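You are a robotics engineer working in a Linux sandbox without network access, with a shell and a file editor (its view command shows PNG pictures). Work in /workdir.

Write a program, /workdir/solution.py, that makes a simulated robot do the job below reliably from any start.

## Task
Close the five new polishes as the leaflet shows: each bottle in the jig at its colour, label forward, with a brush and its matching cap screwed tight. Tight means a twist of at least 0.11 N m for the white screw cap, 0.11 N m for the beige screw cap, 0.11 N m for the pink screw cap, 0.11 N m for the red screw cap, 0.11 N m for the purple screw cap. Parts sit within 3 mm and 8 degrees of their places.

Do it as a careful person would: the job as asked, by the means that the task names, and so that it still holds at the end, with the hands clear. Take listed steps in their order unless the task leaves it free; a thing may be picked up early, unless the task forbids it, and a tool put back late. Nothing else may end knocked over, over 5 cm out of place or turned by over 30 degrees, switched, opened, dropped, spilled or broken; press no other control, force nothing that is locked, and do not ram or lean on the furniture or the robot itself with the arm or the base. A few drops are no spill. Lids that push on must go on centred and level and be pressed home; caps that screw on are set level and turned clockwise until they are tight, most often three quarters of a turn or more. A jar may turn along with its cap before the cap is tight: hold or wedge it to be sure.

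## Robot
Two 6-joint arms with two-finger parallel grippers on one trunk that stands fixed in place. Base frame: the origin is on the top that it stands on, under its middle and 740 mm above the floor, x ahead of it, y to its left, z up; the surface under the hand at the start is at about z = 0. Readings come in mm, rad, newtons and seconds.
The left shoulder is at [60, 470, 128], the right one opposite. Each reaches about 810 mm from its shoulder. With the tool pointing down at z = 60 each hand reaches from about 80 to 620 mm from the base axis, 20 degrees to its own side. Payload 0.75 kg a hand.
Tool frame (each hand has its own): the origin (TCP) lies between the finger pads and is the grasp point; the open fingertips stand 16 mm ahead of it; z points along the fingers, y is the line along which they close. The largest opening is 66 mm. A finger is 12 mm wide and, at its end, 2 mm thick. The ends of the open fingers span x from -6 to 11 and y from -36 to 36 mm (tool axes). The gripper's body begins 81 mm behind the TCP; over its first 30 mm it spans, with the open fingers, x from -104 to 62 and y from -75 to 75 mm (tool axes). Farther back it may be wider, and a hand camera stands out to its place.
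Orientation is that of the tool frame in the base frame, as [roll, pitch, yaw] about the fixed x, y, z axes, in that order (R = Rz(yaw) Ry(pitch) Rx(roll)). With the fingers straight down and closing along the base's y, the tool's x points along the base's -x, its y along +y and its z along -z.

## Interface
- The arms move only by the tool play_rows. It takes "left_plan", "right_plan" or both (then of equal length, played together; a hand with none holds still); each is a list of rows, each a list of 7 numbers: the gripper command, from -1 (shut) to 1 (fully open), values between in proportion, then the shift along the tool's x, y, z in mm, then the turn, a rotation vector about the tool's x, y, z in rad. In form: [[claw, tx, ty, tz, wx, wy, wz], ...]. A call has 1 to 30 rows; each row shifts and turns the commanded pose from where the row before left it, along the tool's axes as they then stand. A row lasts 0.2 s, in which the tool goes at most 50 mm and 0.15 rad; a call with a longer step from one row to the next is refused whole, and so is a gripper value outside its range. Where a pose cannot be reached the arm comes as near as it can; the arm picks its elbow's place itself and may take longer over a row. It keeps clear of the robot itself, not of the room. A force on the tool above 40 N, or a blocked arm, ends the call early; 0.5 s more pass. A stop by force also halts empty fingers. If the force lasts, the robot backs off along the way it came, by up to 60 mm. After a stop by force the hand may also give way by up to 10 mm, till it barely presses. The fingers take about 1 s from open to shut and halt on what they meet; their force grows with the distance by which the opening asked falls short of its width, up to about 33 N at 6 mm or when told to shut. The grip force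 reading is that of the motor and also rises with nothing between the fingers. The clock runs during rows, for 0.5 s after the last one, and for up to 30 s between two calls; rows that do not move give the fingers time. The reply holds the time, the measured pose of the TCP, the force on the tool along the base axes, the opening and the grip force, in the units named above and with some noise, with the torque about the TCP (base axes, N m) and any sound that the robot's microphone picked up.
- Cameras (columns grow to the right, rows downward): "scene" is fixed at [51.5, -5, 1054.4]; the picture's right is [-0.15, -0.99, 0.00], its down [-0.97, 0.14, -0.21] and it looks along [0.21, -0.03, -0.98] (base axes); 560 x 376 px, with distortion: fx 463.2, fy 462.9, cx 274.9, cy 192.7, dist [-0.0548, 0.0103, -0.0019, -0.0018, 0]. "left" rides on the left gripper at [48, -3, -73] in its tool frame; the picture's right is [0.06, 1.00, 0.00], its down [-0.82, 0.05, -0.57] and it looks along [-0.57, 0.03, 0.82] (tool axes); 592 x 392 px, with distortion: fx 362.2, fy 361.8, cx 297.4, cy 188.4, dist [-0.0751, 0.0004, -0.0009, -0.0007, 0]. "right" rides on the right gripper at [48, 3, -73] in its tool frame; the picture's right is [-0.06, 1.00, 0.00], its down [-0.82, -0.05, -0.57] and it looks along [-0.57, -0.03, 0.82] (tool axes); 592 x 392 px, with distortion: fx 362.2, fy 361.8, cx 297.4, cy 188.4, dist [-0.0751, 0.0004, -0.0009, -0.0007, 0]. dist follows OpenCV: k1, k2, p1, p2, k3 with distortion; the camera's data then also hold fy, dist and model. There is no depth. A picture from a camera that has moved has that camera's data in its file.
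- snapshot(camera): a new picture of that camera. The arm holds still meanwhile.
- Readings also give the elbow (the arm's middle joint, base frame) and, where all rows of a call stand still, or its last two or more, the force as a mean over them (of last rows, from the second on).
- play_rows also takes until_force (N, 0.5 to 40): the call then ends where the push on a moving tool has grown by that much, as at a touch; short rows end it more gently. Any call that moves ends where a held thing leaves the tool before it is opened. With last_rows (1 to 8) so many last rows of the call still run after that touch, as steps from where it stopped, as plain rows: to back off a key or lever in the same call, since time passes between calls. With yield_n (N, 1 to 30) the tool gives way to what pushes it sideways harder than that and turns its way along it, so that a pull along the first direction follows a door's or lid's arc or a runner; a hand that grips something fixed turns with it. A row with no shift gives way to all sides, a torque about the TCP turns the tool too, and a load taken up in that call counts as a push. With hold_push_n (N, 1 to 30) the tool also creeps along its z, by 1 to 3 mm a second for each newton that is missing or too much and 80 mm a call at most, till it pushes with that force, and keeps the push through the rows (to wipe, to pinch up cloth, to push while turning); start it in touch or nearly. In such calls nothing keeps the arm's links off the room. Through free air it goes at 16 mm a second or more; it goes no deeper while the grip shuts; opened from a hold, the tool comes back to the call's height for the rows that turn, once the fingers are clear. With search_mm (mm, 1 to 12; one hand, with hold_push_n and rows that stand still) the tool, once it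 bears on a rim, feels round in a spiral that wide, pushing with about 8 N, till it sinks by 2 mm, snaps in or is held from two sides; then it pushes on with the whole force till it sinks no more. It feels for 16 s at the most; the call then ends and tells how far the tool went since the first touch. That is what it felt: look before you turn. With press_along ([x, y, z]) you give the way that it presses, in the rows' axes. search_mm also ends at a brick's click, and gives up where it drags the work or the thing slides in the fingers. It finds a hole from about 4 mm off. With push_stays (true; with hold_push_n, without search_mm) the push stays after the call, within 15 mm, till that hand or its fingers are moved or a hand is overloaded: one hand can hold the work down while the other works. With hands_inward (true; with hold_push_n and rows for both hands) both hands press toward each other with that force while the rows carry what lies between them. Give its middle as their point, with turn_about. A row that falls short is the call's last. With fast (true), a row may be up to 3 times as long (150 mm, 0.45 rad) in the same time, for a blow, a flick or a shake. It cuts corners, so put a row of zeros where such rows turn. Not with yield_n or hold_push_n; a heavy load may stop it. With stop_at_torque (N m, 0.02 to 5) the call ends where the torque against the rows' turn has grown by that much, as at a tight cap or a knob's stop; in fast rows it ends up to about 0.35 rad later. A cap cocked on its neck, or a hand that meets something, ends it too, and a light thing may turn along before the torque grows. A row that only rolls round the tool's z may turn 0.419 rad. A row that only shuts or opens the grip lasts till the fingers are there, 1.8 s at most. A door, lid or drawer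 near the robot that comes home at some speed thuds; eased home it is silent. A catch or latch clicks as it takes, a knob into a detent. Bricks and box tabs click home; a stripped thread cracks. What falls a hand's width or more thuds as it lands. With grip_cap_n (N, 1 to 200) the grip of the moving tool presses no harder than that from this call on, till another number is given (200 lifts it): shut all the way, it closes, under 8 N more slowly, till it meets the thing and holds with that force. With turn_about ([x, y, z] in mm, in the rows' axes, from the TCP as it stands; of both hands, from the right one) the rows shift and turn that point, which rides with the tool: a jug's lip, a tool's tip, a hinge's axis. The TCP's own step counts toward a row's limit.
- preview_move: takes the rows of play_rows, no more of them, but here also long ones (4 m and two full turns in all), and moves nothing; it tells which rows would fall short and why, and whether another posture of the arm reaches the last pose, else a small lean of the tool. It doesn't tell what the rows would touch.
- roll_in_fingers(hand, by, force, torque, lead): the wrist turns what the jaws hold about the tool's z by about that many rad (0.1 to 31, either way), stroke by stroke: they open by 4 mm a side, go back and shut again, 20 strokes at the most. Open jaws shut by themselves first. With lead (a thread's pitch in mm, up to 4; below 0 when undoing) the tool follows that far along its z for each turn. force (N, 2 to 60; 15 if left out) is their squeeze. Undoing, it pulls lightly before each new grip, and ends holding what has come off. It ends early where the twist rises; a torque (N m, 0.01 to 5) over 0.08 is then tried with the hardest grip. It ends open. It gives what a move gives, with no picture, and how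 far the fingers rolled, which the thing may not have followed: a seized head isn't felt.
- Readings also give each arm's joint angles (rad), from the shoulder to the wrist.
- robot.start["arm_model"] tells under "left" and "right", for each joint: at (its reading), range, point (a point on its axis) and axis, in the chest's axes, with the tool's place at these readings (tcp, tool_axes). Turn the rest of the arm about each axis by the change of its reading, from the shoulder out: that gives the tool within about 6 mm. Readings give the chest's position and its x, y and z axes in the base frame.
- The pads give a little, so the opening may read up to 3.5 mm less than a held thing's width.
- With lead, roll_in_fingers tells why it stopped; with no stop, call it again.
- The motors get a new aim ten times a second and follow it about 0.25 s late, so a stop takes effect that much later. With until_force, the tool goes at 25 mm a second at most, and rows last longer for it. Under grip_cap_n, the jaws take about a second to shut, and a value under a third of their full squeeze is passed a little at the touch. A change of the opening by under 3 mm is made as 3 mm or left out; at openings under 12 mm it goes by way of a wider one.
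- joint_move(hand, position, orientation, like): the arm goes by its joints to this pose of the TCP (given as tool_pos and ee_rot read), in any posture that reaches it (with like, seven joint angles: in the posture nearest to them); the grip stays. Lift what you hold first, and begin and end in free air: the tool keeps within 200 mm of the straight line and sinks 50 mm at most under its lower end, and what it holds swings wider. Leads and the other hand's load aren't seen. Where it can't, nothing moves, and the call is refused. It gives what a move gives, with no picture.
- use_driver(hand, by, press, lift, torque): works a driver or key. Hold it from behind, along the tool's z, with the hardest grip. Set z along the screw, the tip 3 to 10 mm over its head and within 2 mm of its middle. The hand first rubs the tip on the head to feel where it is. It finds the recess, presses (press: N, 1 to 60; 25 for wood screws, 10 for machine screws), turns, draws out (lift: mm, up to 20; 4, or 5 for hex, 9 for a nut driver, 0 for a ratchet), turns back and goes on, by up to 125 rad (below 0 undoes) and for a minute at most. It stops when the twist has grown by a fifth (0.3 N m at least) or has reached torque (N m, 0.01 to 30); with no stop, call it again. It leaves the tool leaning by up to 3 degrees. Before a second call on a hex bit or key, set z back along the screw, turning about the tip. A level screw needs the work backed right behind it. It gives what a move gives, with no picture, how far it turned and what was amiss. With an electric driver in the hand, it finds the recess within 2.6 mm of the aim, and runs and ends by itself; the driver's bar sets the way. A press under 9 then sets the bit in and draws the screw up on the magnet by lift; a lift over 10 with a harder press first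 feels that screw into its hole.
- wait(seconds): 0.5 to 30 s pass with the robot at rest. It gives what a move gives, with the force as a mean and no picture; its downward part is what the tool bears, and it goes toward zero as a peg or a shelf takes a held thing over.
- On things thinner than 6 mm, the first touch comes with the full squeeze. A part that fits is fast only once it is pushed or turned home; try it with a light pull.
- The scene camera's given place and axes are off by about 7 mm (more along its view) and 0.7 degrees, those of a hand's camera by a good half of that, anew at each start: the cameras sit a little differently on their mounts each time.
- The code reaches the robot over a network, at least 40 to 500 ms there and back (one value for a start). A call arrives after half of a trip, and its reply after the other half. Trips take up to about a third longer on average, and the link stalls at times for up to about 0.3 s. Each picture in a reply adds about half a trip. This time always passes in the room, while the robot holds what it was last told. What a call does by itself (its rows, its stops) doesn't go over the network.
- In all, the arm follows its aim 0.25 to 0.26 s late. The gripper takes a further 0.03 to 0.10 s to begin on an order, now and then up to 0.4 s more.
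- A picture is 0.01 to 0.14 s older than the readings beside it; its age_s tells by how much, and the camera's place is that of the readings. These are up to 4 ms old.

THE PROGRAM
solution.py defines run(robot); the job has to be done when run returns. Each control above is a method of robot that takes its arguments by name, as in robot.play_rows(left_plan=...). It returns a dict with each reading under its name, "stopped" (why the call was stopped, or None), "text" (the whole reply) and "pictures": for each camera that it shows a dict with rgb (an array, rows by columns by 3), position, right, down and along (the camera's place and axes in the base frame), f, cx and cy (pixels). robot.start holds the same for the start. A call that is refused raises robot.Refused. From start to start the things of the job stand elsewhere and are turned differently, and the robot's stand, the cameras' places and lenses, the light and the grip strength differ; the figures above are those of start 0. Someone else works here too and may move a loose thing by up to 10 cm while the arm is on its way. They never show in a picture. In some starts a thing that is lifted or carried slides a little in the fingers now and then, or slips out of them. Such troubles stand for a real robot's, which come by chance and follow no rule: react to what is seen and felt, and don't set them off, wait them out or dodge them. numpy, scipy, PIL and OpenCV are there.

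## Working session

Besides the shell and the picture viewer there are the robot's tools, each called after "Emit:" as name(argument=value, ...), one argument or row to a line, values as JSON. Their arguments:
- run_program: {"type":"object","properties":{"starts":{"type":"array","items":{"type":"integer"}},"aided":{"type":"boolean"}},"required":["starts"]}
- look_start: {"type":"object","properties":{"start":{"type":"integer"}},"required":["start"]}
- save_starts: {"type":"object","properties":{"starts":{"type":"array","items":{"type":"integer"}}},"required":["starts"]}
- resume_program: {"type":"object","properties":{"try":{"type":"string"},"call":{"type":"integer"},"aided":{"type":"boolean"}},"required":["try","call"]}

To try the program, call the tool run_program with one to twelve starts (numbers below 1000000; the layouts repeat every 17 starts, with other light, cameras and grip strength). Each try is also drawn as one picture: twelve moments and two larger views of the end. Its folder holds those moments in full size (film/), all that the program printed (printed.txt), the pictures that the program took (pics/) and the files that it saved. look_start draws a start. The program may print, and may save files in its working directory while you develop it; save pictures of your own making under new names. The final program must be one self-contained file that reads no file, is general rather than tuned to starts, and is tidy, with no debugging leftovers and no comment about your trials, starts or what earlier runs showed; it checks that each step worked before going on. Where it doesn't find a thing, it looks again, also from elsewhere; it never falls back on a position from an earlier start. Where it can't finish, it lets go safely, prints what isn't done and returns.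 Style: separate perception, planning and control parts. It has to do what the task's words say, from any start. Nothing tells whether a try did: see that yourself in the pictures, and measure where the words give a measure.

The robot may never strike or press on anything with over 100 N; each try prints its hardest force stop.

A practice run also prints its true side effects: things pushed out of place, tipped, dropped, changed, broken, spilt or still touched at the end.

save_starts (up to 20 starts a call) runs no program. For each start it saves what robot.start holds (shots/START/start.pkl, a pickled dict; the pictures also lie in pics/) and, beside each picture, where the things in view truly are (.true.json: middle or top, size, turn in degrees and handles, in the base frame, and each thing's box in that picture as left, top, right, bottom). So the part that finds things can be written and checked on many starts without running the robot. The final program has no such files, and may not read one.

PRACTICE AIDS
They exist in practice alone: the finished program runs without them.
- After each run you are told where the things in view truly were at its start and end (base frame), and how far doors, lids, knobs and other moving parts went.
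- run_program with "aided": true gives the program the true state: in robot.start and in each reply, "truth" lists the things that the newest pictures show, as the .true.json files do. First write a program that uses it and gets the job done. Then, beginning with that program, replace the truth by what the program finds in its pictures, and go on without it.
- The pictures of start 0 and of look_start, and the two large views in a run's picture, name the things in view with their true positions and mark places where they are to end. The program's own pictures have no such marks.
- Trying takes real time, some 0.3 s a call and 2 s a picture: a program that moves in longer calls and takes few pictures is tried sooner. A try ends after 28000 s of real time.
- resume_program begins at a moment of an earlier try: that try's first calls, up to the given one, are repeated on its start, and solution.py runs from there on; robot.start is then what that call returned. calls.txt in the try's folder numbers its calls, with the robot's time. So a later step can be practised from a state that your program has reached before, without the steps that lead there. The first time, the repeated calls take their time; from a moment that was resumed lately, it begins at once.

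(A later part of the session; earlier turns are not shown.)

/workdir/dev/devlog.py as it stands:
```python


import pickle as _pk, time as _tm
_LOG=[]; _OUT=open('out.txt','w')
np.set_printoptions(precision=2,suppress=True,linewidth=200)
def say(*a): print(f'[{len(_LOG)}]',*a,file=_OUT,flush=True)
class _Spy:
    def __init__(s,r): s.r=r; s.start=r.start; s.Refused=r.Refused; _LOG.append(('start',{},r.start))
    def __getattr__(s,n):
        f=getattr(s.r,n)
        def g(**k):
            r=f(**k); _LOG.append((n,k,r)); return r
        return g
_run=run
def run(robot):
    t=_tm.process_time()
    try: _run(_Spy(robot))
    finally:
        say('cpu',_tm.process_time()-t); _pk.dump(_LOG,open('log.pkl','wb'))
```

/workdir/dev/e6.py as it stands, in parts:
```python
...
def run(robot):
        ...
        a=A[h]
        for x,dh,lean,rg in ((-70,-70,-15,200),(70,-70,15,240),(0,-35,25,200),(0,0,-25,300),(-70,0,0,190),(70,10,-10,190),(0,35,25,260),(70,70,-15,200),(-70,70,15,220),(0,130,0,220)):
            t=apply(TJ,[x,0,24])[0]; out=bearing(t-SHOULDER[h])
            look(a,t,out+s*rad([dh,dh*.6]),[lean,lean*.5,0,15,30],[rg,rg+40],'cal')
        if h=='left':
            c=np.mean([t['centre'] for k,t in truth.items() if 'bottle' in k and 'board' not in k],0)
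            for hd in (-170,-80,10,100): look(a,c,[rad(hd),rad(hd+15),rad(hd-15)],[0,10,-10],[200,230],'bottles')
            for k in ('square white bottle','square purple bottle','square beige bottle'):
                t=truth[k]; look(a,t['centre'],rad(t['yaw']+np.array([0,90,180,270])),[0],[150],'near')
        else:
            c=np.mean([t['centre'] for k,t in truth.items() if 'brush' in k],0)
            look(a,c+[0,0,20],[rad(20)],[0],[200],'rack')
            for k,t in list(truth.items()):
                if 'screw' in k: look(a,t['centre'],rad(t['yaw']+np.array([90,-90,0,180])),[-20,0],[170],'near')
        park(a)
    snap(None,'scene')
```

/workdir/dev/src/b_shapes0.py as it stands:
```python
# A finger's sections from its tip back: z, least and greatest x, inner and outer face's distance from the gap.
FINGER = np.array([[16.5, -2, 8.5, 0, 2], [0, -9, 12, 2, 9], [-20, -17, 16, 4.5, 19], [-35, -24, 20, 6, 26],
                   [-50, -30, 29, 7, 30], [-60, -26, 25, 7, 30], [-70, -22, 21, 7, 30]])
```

View /workdir/dev/a.png

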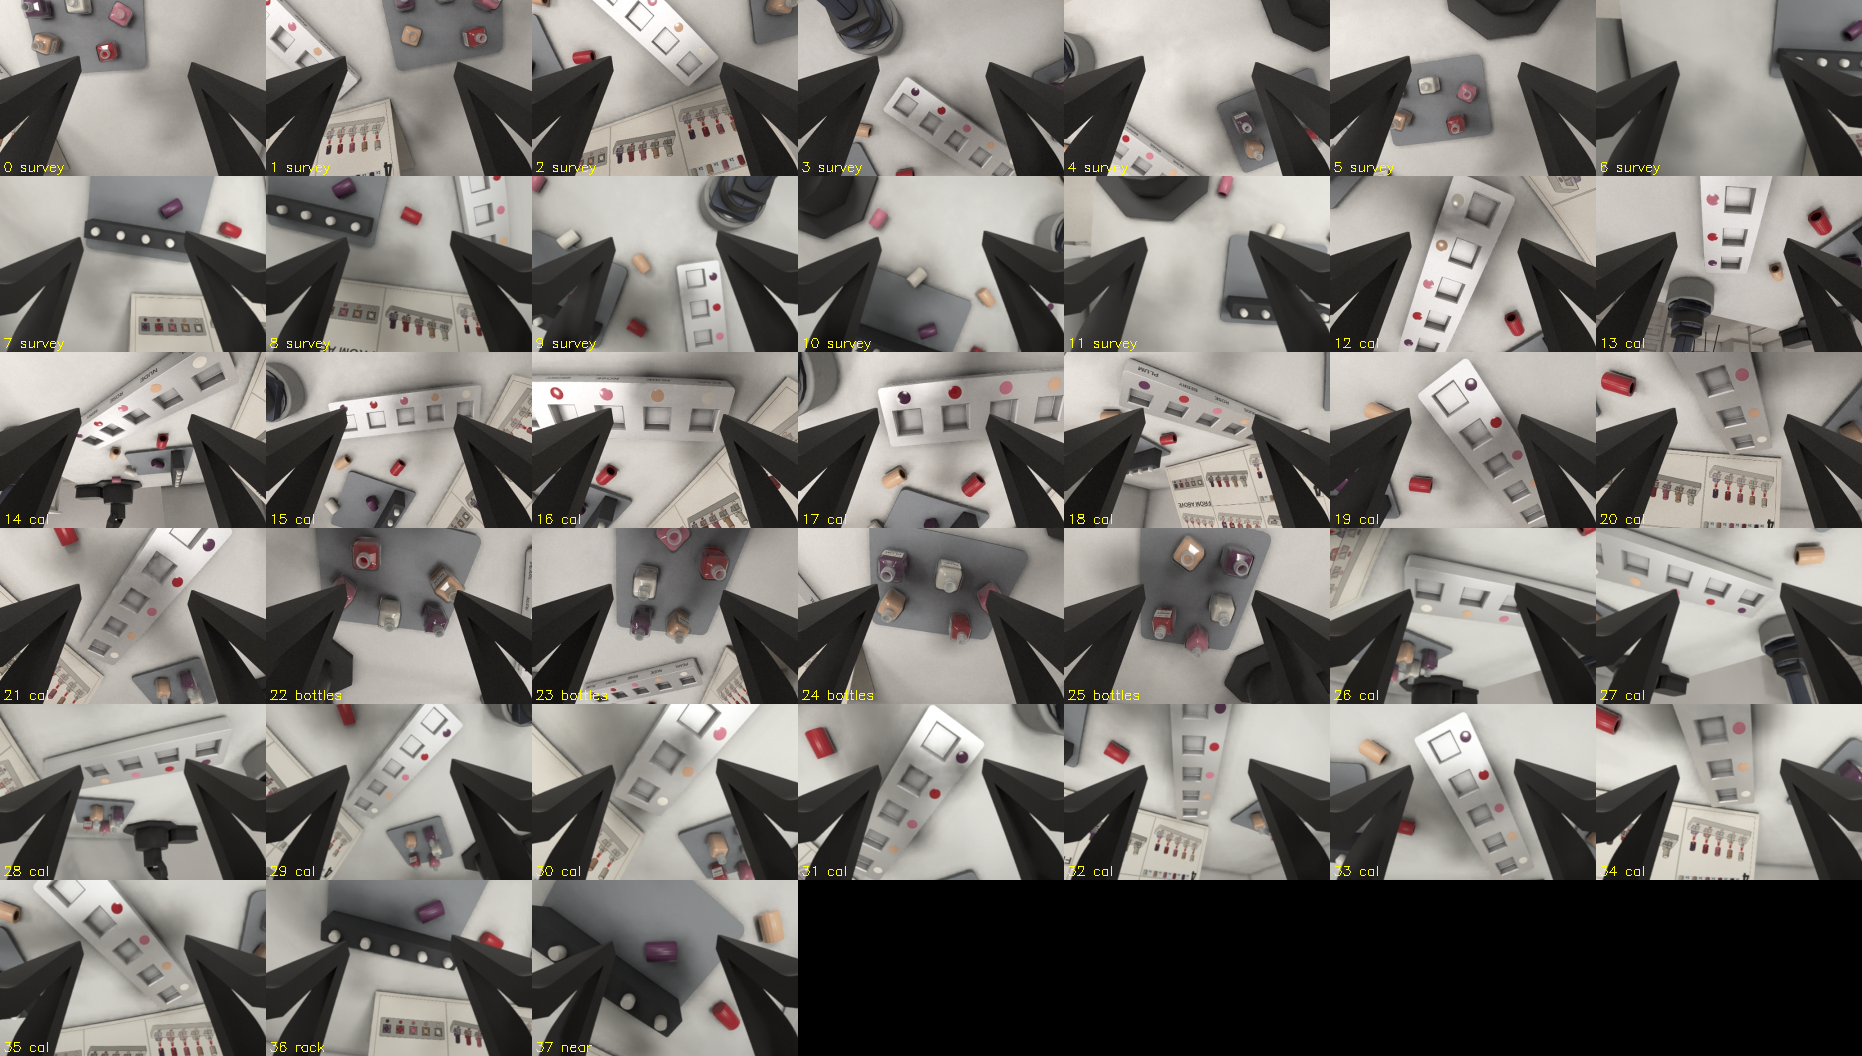

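```bash
cd /workdir/dev; sed -i "s/\[0\],\[150\],'near'/[0],[165,180],'near'/; s/\[-20,0\],\[170\],'near'/[-20,0],[190,210],'near'/" e6.py; cat src/a_geometry.py src/b_shapes0.py src/d_space.py src/f_arm.py e6.py devlog.py > ../solution.py
```

```text
(no output)
```

Emit:
run_program(
  starts=[1,2,4,5,7,9,11,12,13,14,16],
  aided=true,
)

```text
start 1: the program ran to its end; ended at 174 s after 98 calls; force stops 0; side effects: none; picture: runs/013_start1/film.png
truly, at the start (base frame, mm): capping jig middle [300.0, 0.0, 12.0], turned -90.0 degrees; square white bottle middle [273.0, 267.0, 34.0], turned -80.0 degrees; polish brush middle [353.0, -194.0, 38.0], turned -90.0 degrees; square beige bottle middle [355.0, 219.0, 34.0], turned -80.0 degrees; polish brush middle [353.0, -231.0, 38.0], turned -90.0 degrees; square pink bottle middle [262.0, 329.0, 34.0], turned -80.0 degrees; polish brush middle [353.0, -268.0, 38.0], turned -90.0 degrees; square red bottle middle [319.0, 296.0, 34.0], turned 64.0 degrees; polish brush middle [353.0, -305.0, 38.0], turned -90.0 degrees; square purple bottle middle [284.0, 206.0, 34.0], turned -80.0 degrees; polish brush middle [353.0, -342.0, 38.0], turned -90.0 degrees; white screw cap middle [195.0, -306.0, 11.0], turned -176.0 degrees; beige screw cap middle [214.0, -179.0, 16.0], turned 169.0 degrees; pink screw cap middle [187.0, -362.0, 11.0], turned -67.0 degrees; red screw cap middle [276.0, -178.0, 19.0], turned 51.0 degrees; purple screw cap middle [305.0, -232.0, 19.0], turned -74.0 degrees
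truly, at the end (base frame, mm): capping jig middle [300.0, 0.0, 12.0], turned -90.0 degrees; square white bottle middle [273.0, 267.0, 34.0], turned -80.0 degrees; polish brush middle [353.0, -194.0, 38.0], turned -90.0 degrees; square beige bottle middle [355.0, 219.0, 34.0], turned -80.0 degrees; polish brush middle [353.0, -231.0, 38.0], turned -90.0 degrees; square pink bottle middle [262.0, 329.0, 34.0], turned -80.0 degrees; polish brush middle [353.0, -268.0, 38.0], turned -90.0 degrees; square red bottle middle [319.0, 296.0, 34.0], turned 64.0 degrees; polish brush middle [353.0, -305.0, 38.0], turned -90.0 degrees; square purple bottle middle [284.0, 206.0, 34.0], turned -80.0 degrees; polish brush middle [353.0, -342.0, 38.0], turned -90.0 degrees; white screw cap middle [195.0, -306.0, 11.0], turned -176.0 degrees; beige screw cap middle [214.0, -179.0, 16.0], turned 169.0 degrees; pink screw cap middle [187.0, -362.0, 11.0], turned -67.0 degrees; red screw cap middle [276.0, -178.0, 19.0], turned 51.0 degrees; purple screw cap middle [305.0, -232.0, 19.0], turned -74.0 degrees

start 2: the program ran to its end; ended at 143 s after 99 calls; force stops 0; side effects: none; picture: runs/013_start2/film.png
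truly, at the start (base frame, mm): capping jig middle [250.0, 50.0, 12.0], turned -90.0 degrees; square white bottle middle [232.0, 323.0, 34.0], turned -92.0 degrees; polish brush middle [303.0, -144.0, 38.0], turned -90.0 degrees; square beige bottle middle [302.0, 259.0, 34.0], turned -92.0 degrees; polish brush middle [303.0, -181.0, 38.0], turned -90.0 degrees; square pink bottle middle [238.0, 367.0, 34.0], turned 98.0 degrees; polish brush middle [303.0, -218.0, 38.0], turned -90.0 degrees; square red bottle middle [304.0, 321.0, 34.0], turned -92.0 degrees; polish brush middle [303.0, -255.0, 38.0], turned -90.0 degrees; square purple bottle middle [230.0, 262.0, 34.0], turned -92.0 degrees; polish brush middle [303.0, -292.0, 38.0], turned -90.0 degrees; white screw cap middle [195.0, -240.0, 19.0], turned -80.0 degrees; beige screw cap middle [124.0, -99.0, 11.0], turned 166.0 degrees; pink screw cap middle [195.0, -386.0, 11.0], turned -122.0 degrees; red screw cap middle [180.0, -173.0, 19.0], turned -135.0 degrees; purple screw cap middle [272.0, -224.0, 19.0], turned -86.0 degrees
truly, at the end (base frame, mm): capping jig middle [250.0, 50.0, 12.0], turned -90.0 degrees; square white bottle middle [232.0, 323.0, 34.0], turned -92.0 degrees; polish brush middle [303.0, -144.0, 38.0], turned -90.0 degrees; square beige bottle middle [302.0, 259.0, 34.0], turned -92.0 degrees; polish brush middle [303.0, -181.0, 38.0], turned -90.0 degrees; square pink bottle middle [238.0, 367.0, 34.0], turned 98.0 degrees; polish brush middle [303.0, -218.0, 38.0], turned -90.0 degrees; square red bottle middle [304.0, 321.0, 34.0], turned -92.0 degrees; polish brush middle [303.0, -255.0, 38.0], turned -90.0 degrees; square purple bottle middle [230.0, 262.0, 34.0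], turned -92.0 degrees; polish brush middle [303.0, -292.0, 38.0], turned -90.0 degrees; white screw cap middle [195.0, -240.0, 19.0], turned -80.0 degrees; beige screw cap middle [124.0, -99.0, 11.0], turned 166.0 degrees; pink screw cap middle [195.0, -386.0, 11.0], turned -122.0 degrees; red screw cap middle [180.0, -173.0, 19.0], turned -135.0 degrees; purple screw cap middle [272.0, -224.0, 19.0], turned -86.0 degrees

start 4: the program ran to its end; ended at 168 s after 95 calls; force stops 0; side effects: none; picture: runs/013_start4/film.png
truly, at the start (base frame, mm): capping jig middle [217.0, 18.0, 12.0], turned 9.0 degrees; square white bottle middle [227.0, 304.0, 34.0], turned 82.0 degrees; polish brush middle [303.0, -144.0, 38.0], turned -90.0 degrees; square beige bottle middle [306.0, 281.0, 34.0], turned -60.0 degrees; polish brush middle [303.0, -181.0, 38.0], turned -90.0 degrees; square pink bottle middle [268.0, 367.0, 34.0], turned -83.0 degrees; polish brush middle [303.0, -218.0, 38.0], turned -90.0 degrees; square red bottle middle [289.0, 326.0, 34.0], turned -86.0 degrees; polish brush middle [303.0, -255.0, 38.0], turned -90.0 degrees; square purple bottle middle [222.0, 258.0, 34.0], turned -86.0 degrees; polish brush middle [303.0, -292.0, 38.0], turned -90.0 degrees; white screw cap middle [37.0, -104.0, 11.0], turned 177.0 degrees; beige screw cap middle [216.0, -133.0, 19.0], turned -53.0 degrees; pink screw cap middle [180.0, -305.0, 19.0], turned 49.0 degrees; red screw cap middle [73.0, -130.0, 11.0], turned 176.0 degrees; purple screw cap middle [240.0, -218.0, 24.0], turned -90.0 degrees
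truly, at the end (base frame, mm): capping jig middle [217.0, 18.0, 12.0], turned 9.0 degrees; square white bottle middle [227.0, 304.0, 34.0], turned 82.0 degrees; square beige bottle middle [306.0, 281.0, 34.0], turned -60.0 degrees; square pink bottle middle [268.0, 367.0, 34.0], turned -83.0 degrees; square red bottle middle [289.0, 326.0, 34.0], turned -86.0 degrees; polish brush middle [303.0, -255.0, 38.0], turned -90.0 degrees; square purple bottle middle [222.0, 258.0, 34.0], turned -86.0 degrees; polish brush middle [303.0, -292.0, 38.0], turned -90.0 degrees; white screw cap middle [37.0, -104.0, 11.0], turned 177.0 degrees; beige screw cap middle [216.0, -133.0, 19.0], turned -53.0 degrees; pink screw cap middle [180.0, -305.0, 19.0], turned 49.0 degrees; red screw cap middle [73.0, -130.0, 11.0], turned 176.0 degrees; purple screw cap middle [240.0, -218.0, 24.0], turned -90.0 degrees; bottle board middle [253.0, 323.0, 4.0], turned -86.0 degrees; cap board middle [260.0, -218.0, 27.0], turned -90.0 degrees; swatch display leaflet middle [359.0, -840.0, 153.0], turned -90.0 degrees

start 5: the program ran to its end; ended at 175 s after 98 calls; force stops 0; side effects: none; picture: runs/013_start5/film.png
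truly, at the start (base frame, mm): capping jig middle [300.0, 100.0, 12.0], turned -90.0 degrees; square white bottle middle [272.0, 367.0, 34.0], turned -127.0 degrees; polish brush middle [353.0, -94.0, 38.0], turned -90.0 degrees; square beige bottle middle [358.0, 322.0, 34.0], turned 8.0 degrees; polish brush middle [353.0, -131.0, 38.0], turned -90.0 degrees; square pink bottle middle [305.0, 431.0, 34.0], turned 148.0 degrees; polish brush middle [353.0, -168.0, 38.0], turned -90.0 degrees; square red bottle middle [357.0, 372.0, 34.0], turned -93.0 degrees; polish brush middle [353.0, -205.0, 38.0], turned -90.0 degrees; square purple bottle middle [282.0, 314.0, 34.0], turned -93.0 degrees; polish brush middle [353.0, -242.0, 38.0], turned -90.0 degrees; white screw cap middle [178.0, -321.0, 11.0], turned 63.0 degrees; beige screw cap middle [277.0, -99.0, 19.0], turned -46.0 degrees; pink screw cap middle [266.0, -250.0, 19.0], turned -149.0 degrees; red screw cap middle [87.0, -27.0, 11.0], turned -109.0 degrees; purple screw cap middle [266.0, -172.0, 19.0], turned 49.0 degrees
truly, at the end (base frame, mm): capping jig middle [300.0, 100.0, 12.0], turned -90.0 degrees; square white bottle middle [272.0, 367.0, 34.0], turned -127.0 degrees; polish brush middle [353.0, -94.0, 38.0], turned -90.0 degrees; square beige bottle middle [358.0, 322.0, 34.0], turned 8.0 degrees; polish brush middle [353.0, -131.0, 38.0], turned -90.0 degrees; square pink bottle middle [305.0, 431.0, 34.0], turned 148.0 degrees; polish brush middle [353.0, -168.0, 38.0], turned -90.0 degrees; square red bottle middle [357.0, 372.0, 34.0], turned -93.0 degrees; polish brush middle [353.0, -205.0, 38.0], turned -90.0 degrees; square purple bottle middle [282.0, 314.0, 34.0], turned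 -93.0 degrees; polish brush middle [353.0, -242.0, 38.0], turned -90.0 degrees; white screw cap middle [178.0, -321.0, 11.0], turned 63.0 degrees; beige screw cap middle [277.0, -99.0, 19.0], turned -46.0 degrees; pink screw cap middle [266.0, -250.0, 19.0], turned -149.0 degrees; red screw cap middle [87.0, -27.0, 11.0], turned -109.0 degrees; purple screw cap middle [266.0, -172.0, 19.0], turned 49.0 degrees

start 7: the program ran to its end; ended at 162 s after 97 calls; force stops 0; side effects: none; picture: runs/013_start7/film.png
truly, at the start (base frame, mm): capping jig middle [250.0, 100.0, 12.0], turned -90.0 degrees; square white bottle middle [224.0, 368.0, 34.0], turned -90.0 degrees; polish brush middle [303.0, -94.0, 38.0], turned -90.0 degrees; square beige bottle middle [296.0, 306.0, 34.0], turned -90.0 degrees; polish brush middle [303.0, -131.0, 38.0], turned -90.0 degrees; square pink bottle middle [248.0, 425.0, 34.0], turned 169.0 degrees; polish brush middle [303.0, -168.0, 38.0], turned -90.0 degrees; square red bottle middle [296.0, 368.0, 34.0], turned -90.0 degrees; polish brush middle [303.0, -205.0, 38.0], turned -90.0 degrees; square purple bottle middle [241.0, 317.0, 34.0], turned 115.0 degrees; polish brush middle [303.0, -242.0, 38.0], turned -90.0 degrees; white screw cap middle [150.0, -199.0, 11.0], turned 173.0 degrees; beige screw cap middle [150.0, -49.0, 11.0], turned -162.0 degrees; pink screw cap middle [92.0, -268.0, 11.0], turned -154.0 degrees; red screw cap middle [49.0, -63.0, 11.0], turned -130.0 degrees; purple screw cap middle [259.0, -114.0, 19.0], turned 169.0 degrees
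truly, at the end (base frame, mm): capping jig middle [250.0, 100.0, 12.0], turned -90.0 degrees; square white bottle middle [224.0, 368.0, 34.0], turned -90.0 degrees; polish brush middle [303.0, -94.0, 38.0], turned -90.0 degrees; square beige bottle middle [296.0, 306.0, 34.0], turned -90.0 degrees; polish brush middle [303.0, -131.0, 38.0], turned -90.0 degrees; square pink bottle middle [248.0, 425.0, 34.0], turned 169.0 degrees; polish brush middle [303.0, -168.0, 38.0], turned -90.0 degrees; square red bottle middle [296.0, 368.0, 34.0], turned -90.0 degrees; polish brush middle [303.0, -205.0, 38.0], turned -90.0 degrees; square purple bottle middle [241.0, 317.0, 34.0], turned 115.0 degrees; polish brush middle [303.0, -242.0, 38.0], turned -90.0 degrees; white screw cap middle [150.0, -199.0, 11.0], turned 173.0 degrees; beige screw cap middle [150.0, -49.0, 11.0], turned -162.0 degrees; pink screw cap middle [92.0, -268.0, 11.0], turned -154.0 degrees; red screw cap middle [49.0, -63.0, 11.0], turned -130.0 degrees; purple screw cap middle [259.0, -114.0, 19.0], turned 169.0 degrees

start 9: the program ran to its end; ended at 139 s after 98 calls; force stops 0; side effects: none; picture: runs/013_start9/film.png
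truly, at the start (base frame, mm): capping jig middle [324.0, -8.0, 12.0], turned 116.0 degrees; square white bottle middle [274.0, 268.0, 34.0], turned -90.0 degrees; polish brush middle [353.0, -194.0, 38.0], turned -90.0 degrees; square beige bottle middle [346.0, 206.0, 34.0], turned -90.0 degrees; polish brush middle [353.0, -231.0, 38.0], turned -90.0 degrees; square pink bottle middle [274.0, 330.0, 34.0], turned -90.0 degrees; polish brush middle [353.0, -268.0, 38.0], turned -90.0 degrees; square red bottle middle [343.0, 286.0, 34.0], turned -141.0 degrees; polish brush middle [353.0, -305.0, 38.0], turned -90.0 degrees; square purple bottle middle [274.0, 206.0, 34.0], turned -90.0 degrees; polish brush middle [353.0, -342.0, 38.0], turned -90.0 degrees; white screw cap middle [180.0, -401.0, 11.0], turned -141.0 degrees; beige screw cap middle [130.0, -178.0, 11.0], turned -83.0 degrees; pink screw cap middle [314.0, -422.0, 11.0], turned 93.0 degrees; red screw cap middle [211.0, -246.0, 15.0], turned 148.0 degrees; purple screw cap middle [267.0, -287.0, 19.0], turned 15.0 degrees
truly, at the end (base frame, mm): capping jig middle [324.0, -8.0, 12.0], turned 116.0 degrees; square white bottle middle [274.0, 268.0, 34.0], turned -90.0 degrees; polish brush middle [353.0, -194.0, 38.0], turned -90.0 degrees; square beige bottle middle [346.0, 206.0, 34.0], turned -90.0 degrees; polish brush middle [353.0, -231.0, 38.0], turned -90.0 degrees; square pink bottle middle [274.0, 330.0, 34.0], turned -90.0 degrees; polish brush middle [353.0, -268.0, 38.0], turned -90.0 degrees; square red bottle middle [343.0, 286.0, 34.0], turned -141.0 degrees; polish brush middle [353.0, -305.0, 38.0], turned -90.0 degrees; square purple bottle middle [274.0, 206.0, 34.0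], turned -90.0 degrees; polish brush middle [353.0, -342.0, 38.0], turned -90.0 degrees; white screw cap middle [180.0, -401.0, 11.0], turned -141.0 degrees; beige screw cap middle [130.0, -178.0, 11.0], turned -83.0 degrees; pink screw cap middle [314.0, -422.0, 11.0], turned 93.0 degrees; red screw cap middle [211.0, -246.0, 15.0], turned 148.0 degrees; purple screw cap middle [267.0, -287.0, 19.0], turned 15.0 degrees

start 11: the program ran to its end; ended at 154 s after 99 calls; force stops 0; side effects: none; picture: runs/013_start11/film.png
truly, at the start (base frame, mm): capping jig middle [300.0, -50.0, 12.0], turned -90.0 degrees; square white bottle middle [274.0, 218.0, 34.0], turned -90.0 degrees; polish brush middle [353.0, -238.0, 38.0], turned -89.0 degrees; square beige bottle middle [323.0, 156.0, 34.0], turned -120.0 degrees; polish brush middle [353.0, -275.0, 38.0], turned -89.0 degrees; square pink bottle middle [274.0, 280.0, 34.0], turned -90.0 degrees; polish brush middle [354.0, -312.0, 38.0], turned -89.0 degrees; square red bottle middle [326.0, 235.0, 34.0], turned 139.0 degrees; polish brush middle [355.0, -349.0, 38.0], turned -89.0 degrees; square purple bottle middle [274.0, 156.0, 34.0], turned -90.0 degrees; polish brush middle [355.0, -386.0, 38.0], turned -89.0 degrees; white screw cap middle [285.0, -385.0, 19.0], turned 152.0 degrees; beige screw cap middle [161.0, -175.0, 11.0], turned 134.0 degrees; pink screw cap middle [163.0, -388.0, 11.0], turned 1.0 degrees; red screw cap middle [264.0, -247.0, 19.0], turned -20.0 degrees; purple screw cap middle [306.0, -301.0, 19.0], turned -27.0 degrees
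truly, at the end (base frame, mm): capping jig middle [300.0, -50.0, 12.0], turned -90.0 degrees; square white bottle middle [274.0, 218.0, 34.0], turned -90.0 degrees; polish brush middle [353.0, -238.0, 38.0], turned -89.0 degrees; square beige bottle middle [323.0, 156.0, 34.0], turned -120.0 degrees; polish brush middle [353.0, -275.0, 38.0], turned -89.0 degrees; square pink bottle middle [274.0, 280.0, 34.0], turned -90.0 degrees; polish brush middle [354.0, -312.0, 38.0], turned -89.0 degrees; square red bottle middle [326.0, 235.0, 34.0], turned 139.0 degrees; polish brush middle [355.0, -349.0, 38.0], turned -89.0 degrees; square purple bottle middle [274.0, 156.0, 34.0], turned -90.0 degrees; polish brush middle [355.0, -386.0, 38.0], turned -89.0 degrees; white screw cap middle [285.0, -385.0, 19.0], turned 152.0 degrees; beige screw cap middle [161.0, -175.0, 11.0], turned 134.0 degrees; pink screw cap middle [163.0, -388.0, 11.0], turned 1.0 degrees; red screw cap middle [264.0, -247.0, 19.0], turned -20.0 degrees; purple screw cap middle [306.0, -301.0, 19.0], turned -27.0 degrees

start 12: the program ran to its end; ended at 170 s after 101 calls; force stops 0; side effects: none; picture: runs/013_start12/film.png
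truly, at the start (base frame, mm): capping jig middle [277.0, 39.0, 12.0], turned 19.0 degrees; square white bottle middle [284.0, 304.0, 34.0], turned 82.0 degrees; polish brush middle [353.0, -144.0, 38.0], turned -90.0 degrees; square beige bottle middle [346.0, 265.0, 34.0], turned -84.0 degrees; polish brush middle [353.0, -181.0, 38.0], turned -90.0 degrees; square pink bottle middle [287.0, 381.0, 34.0], turned -114.0 degrees; polish brush middle [353.0, -218.0, 38.0], turned -90.0 degrees; square red bottle middle [340.0, 327.0, 34.0], turned -84.0 degrees; polish brush middle [353.0, -255.0, 38.0], turned -90.0 degrees; square purple bottle middle [275.0, 257.0, 34.0], turned -84.0 degrees; polish brush middle [353.0, -292.0, 38.0], turned -90.0 degrees; white screw cap middle [236.0, -239.0, 19.0], turned -134.0 degrees; beige screw cap middle [196.0, -67.0, 11.0], turned 139.0 degrees; pink screw cap middle [150.0, -324.0, 11.0], turned -8.0 degrees; red screw cap middle [193.0, -151.0, 11.0], turned 168.0 degrees; purple screw cap middle [319.0, -213.0, 19.0], turned 49.0 degrees
truly, at the end (base frame, mm): capping jig middle [277.0, 39.0, 12.0], turned 19.0 degrees; square white bottle middle [284.0, 304.0, 34.0], turned 82.0 degrees; polish brush middle [353.0, -144.0, 38.0], turned -90.0 degrees; square beige bottle middle [346.0, 265.0, 34.0], turned -84.0 degrees; polish brush middle [353.0, -181.0, 38.0], turned -90.0 degrees; square pink bottle middle [287.0, 381.0, 34.0], turned -114.0 degrees; polish brush middle [353.0, -218.0, 38.0], turned -90.0 degrees; square red bottle middle [340.0, 327.0, 34.0], turned -84.0 degrees; polish brush middle [353.0, -255.0, 38.0], turned -90.0 degrees; square purple bottle middle [275.0, 257.0, 34.0], turned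 -84.0 degrees; polish brush middle [353.0, -292.0, 38.0], turned -90.0 degrees; white screw cap middle [236.0, -239.0, 19.0], turned -134.0 degrees; beige screw cap middle [196.0, -67.0, 11.0], turned 139.0 degrees; pink screw cap middle [150.0, -324.0, 11.0], turned -8.0 degrees; red screw cap middle [193.0, -151.0, 11.0], turned 168.0 degrees; purple screw cap middle [319.0, -213.0, 19.0], turned 49.0 degrees

start 13: the program ran to its end; ended at 203 s after 100 calls; force stops 0; side effects: none; picture: runs/013_start13/film.png
truly, at the start (base frame, mm): capping jig middle [275.0, 51.0, 12.0], turned 83.0 degrees; square white bottle middle [247.0, 307.0, 34.0], turned 149.0 degrees; polish brush middle [303.0, -144.0, 38.0], turned -90.0 degrees; square beige bottle middle [296.0, 256.0, 34.0], turned -90.0 degrees; polish brush middle [303.0, -181.0, 38.0], turned -90.0 degrees; square pink bottle middle [224.0, 380.0, 34.0], turned -90.0 degrees; polish brush middle [303.0, -218.0, 38.0], turned -90.0 degrees; square red bottle middle [296.0, 318.0, 34.0], turned -90.0 degrees; polish brush middle [303.0, -255.0, 38.0], turned -90.0 degrees; square purple bottle middle [224.0, 256.0, 34.0], turned -90.0 degrees; polish brush middle [303.0, -292.0, 38.0], turned -90.0 degrees; white screw cap middle [186.0, -284.0, 19.0], turned 42.0 degrees; beige screw cap middle [148.0, -220.0, 11.0], turned -118.0 degrees; pink screw cap middle [133.0, -339.0, 11.0], turned 55.0 degrees; red screw cap middle [221.0, -137.0, 19.0], turned -7.0 degrees; purple screw cap middle [240.0, -218.0, 24.0], turned -90.0 degrees
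truly, at the end (base frame, mm): capping jig middle [275.0, 51.0, 12.0], turned 83.0 degrees; square white bottle middle [247.0, 307.0, 34.0], turned 149.0 degrees; polish brush middle [303.0, -144.0, 38.0], turned -90.0 degrees; square beige bottle middle [296.0, 256.0, 34.0], turned -90.0 degrees; polish brush middle [303.0, -181.0, 38.0], turned -90.0 degrees; square pink bottle middle [224.0, 380.0, 34.0], turned -90.0 degrees; polish brush middle [303.0, -218.0, 38.0], turned -90.0 degrees; square red bottle middle [296.0, 318.0, 34.0], turned -90.0 degrees; polish brush middle [303.0, -255.0, 38.0], turned -90.0 degrees; square purple bottle middle [224.0, 256.0, 34.0], turned -90.0 degrees; polish brush middle [303.0, -292.0, 38.0], turned -90.0 degrees; white screw cap middle [186.0, -284.0, 19.0], turned 42.0 degrees; beige screw cap middle [148.0, -220.0, 11.0], turned -118.0 degrees; pink screw cap middle [133.0, -339.0, 11.0], turned 55.0 degrees; red screw cap middle [221.0, -137.0, 19.0], turned -7.0 degrees; purple screw cap middle [240.0, -218.0, 24.0], turned -90.0 degrees

start 14: the program ran to its end; ended at 157 s after 100 calls; force stops 0; side effects: none; picture: runs/013_start14/film.png
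truly, at the start (base frame, mm): capping jig middle [200.0, 0.0, 12.0], turned -90.0 degrees; square white bottle middle [179.0, 251.0, 34.0], turned -176.0 degrees; polish brush middle [222.0, -194.0, 38.0], turned -97.0 degrees; square beige bottle middle [246.0, 206.0, 34.0], turned -90.0 degrees; polish brush middle [217.0, -231.0, 38.0], turned -97.0 degrees; square pink bottle middle [174.0, 330.0, 34.0], turned -90.0 degrees; polish brush middle [213.0, -267.0, 38.0], turned -97.0 degrees; square red bottle middle [246.0, 268.0, 34.0], turned -90.0 degrees; polish brush middle [208.0, -304.0, 38.0], turned -97.0 degrees; square purple bottle middle [174.0, 206.0, 34.0], turned -90.0 degrees; polish brush middle [203.0, -341.0, 38.0], turned -97.0 degrees; white screw cap middle [291.0, -405.0, 11.0], turned -48.0 degrees; beige screw cap middle [160.0, -184.0, 24.0], turned -97.0 degrees; pink screw cap middle [216.0, -422.0, 11.0], turned 51.0 degrees; red screw cap middle [124.0, -216.0, 24.0], turned -97.0 degrees; purple screw cap middle [166.0, -319.0, 19.0], turned -118.0 degrees
truly, at the end (base frame, mm): capping jig middle [200.0, 0.0, 12.0], turned -90.0 degrees; square white bottle middle [179.0, 251.0, 34.0], turned -176.0 degrees; polish brush middle [222.0, -194.0, 38.0], turned -97.0 degrees; square beige bottle middle [246.0, 206.0, 34.0], turned -90.0 degrees; polish brush middle [217.0, -231.0, 38.0], turned -97.0 degrees; square pink bottle middle [174.0, 330.0, 34.0], turned -90.0 degrees; polish brush middle [213.0, -267.0, 38.0], turned -97.0 degrees; square red bottle middle [246.0, 268.0, 34.0], turned -90.0 degrees; polish brush middle [208.0, -304.0, 38.0], turned -97.0 degrees; square purple bottle middle [174.0, 206.0, 34.0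], turned -90.0 degrees; polish brush middle [203.0, -341.0, 38.0], turned -97.0 degrees; white screw cap middle [291.0, -405.0, 11.0], turned -48.0 degrees; beige screw cap middle [160.0, -184.0, 24.0], turned -97.0 degrees; pink screw cap middle [216.0, -422.0, 11.0], turned 51.0 degrees; red screw cap middle [124.0, -216.0, 24.0], turned -97.0 degrees; purple screw cap middle [166.0, -319.0, 19.0], turned -118.0 degrees

start 16: the program ran to its end; ended at 177 s after 101 calls; force stops 0; side effects: none; picture: runs/013_start16/film.png
truly, at the start (base frame, mm): capping jig middle [224.0, 70.0, 12.0], turned -70.0 degrees; square white bottle middle [224.0, 318.0, 34.0], turned -90.0 degrees; polish brush middle [303.0, -144.0, 38.0], turned -90.0 degrees; square beige bottle middle [296.0, 256.0, 34.0], turned -90.0 degrees; polish brush middle [303.0, -181.0, 38.0], turned -90.0 degrees; square pink bottle middle [224.0, 380.0, 34.0], turned -90.0 degrees; polish brush middle [303.0, -218.0, 38.0], turned -90.0 degrees; square red bottle middle [296.0, 318.0, 34.0], turned -90.0 degrees; polish brush middle [303.0, -255.0, 38.0], turned -90.0 degrees; square purple bottle middle [224.0, 256.0, 34.0], turned -90.0 degrees; polish brush middle [303.0, -292.0, 38.0], turned -90.0 degrees; white screw cap middle [195.0, -272.0, 19.0], turned 134.0 degrees; beige screw cap middle [290.0, -83.0, 11.0], turned -13.0 degrees; pink screw cap middle [135.0, -323.0, 11.0], turned -35.0 degrees; red screw cap middle [99.0, -102.0, 11.0], turned 131.0 degrees; purple screw cap middle [270.0, -220.0, 19.0], turned 109.0 degrees
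truly, at the end (base frame, mm): capping jig middle [224.0, 70.0, 12.0], turned -70.0 degrees; square white bottle middle [224.0, 318.0, 34.0], turned -90.0 degrees; polish brush middle [303.0, -144.0, 38.0], turned -90.0 degrees; square beige bottle middle [296.0, 256.0, 34.0], turned -90.0 degrees; polish brush middle [303.0, -181.0, 38.0], turned -90.0 degrees; square pink bottle middle [224.0, 380.0, 34.0], turned -90.0 degrees; polish brush middle [303.0, -218.0, 38.0], turned -90.0 degrees; square red bottle middle [296.0, 318.0, 34.0], turned -90.0 degrees; polish brush middle [303.0, -255.0, 38.0], turned -90.0 degrees; square purple bottle middle [224.0, 256.0, 34.0], turned -90.0 degrees; polish brush middle [303.0, -292.0, 38.0], turned -90.0 degrees; white screw cap middle [195.0, -272.0, 19.0], turned 134.0 degrees; beige screw cap middle [290.0, -83.0, 11.0], turned -13.0 degrees; pink screw cap middle [135.0, -323.0, 11.0], turned -35.0 degrees; red screw cap middle [99.0, -102.0, 11.0], turned 131.0 degrees; purple screw cap middle [270.0, -220.0, 19.0], turned 109.0 degrees
```

```bash
cd /workdir/runs; for d in 013*; do echo $d $(cat $d/out.txt | cut -c1-170| tr '\n' ' '); done; df -h /workdir | tail -1
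```

```text
013_start1 [30] [] [99] cpu 0.759331819
013_start11 [30] [] [100] cpu 0.7553858640000001
013_start12 [30] [] [102] cpu 0.750224819
013_start13 [30] [] [101] cpu 0.7559351999999999
013_start14 [30] [] [101] cpu 0.796775676
013_start16 [30] [] [102] cpu 0.768211313
013_start2 [30] [] [100] cpu 0.7500772709999999
013_start4 [30] ['bottle board', 'cap board'] [46] no view left cal [147.86 7.05 24. ] [80] no view right cal [147.86 7.05 24. ] [96] cpu 0.728020457
013_start5 [30] [] [85] no view right cal [300. 100. 24.] [99] cpu 0.7520213410000001
013_start7 [30] [] [86] no view right cal [250. 100. 24.] [94] no view right near [49.0, -63.0, 11.0] [98] cpu 0.7471277789999999
013_start9 [30] [] [99] cpu 0.768135145
/dev/vda        252G  2.6G   79G   4% /
```

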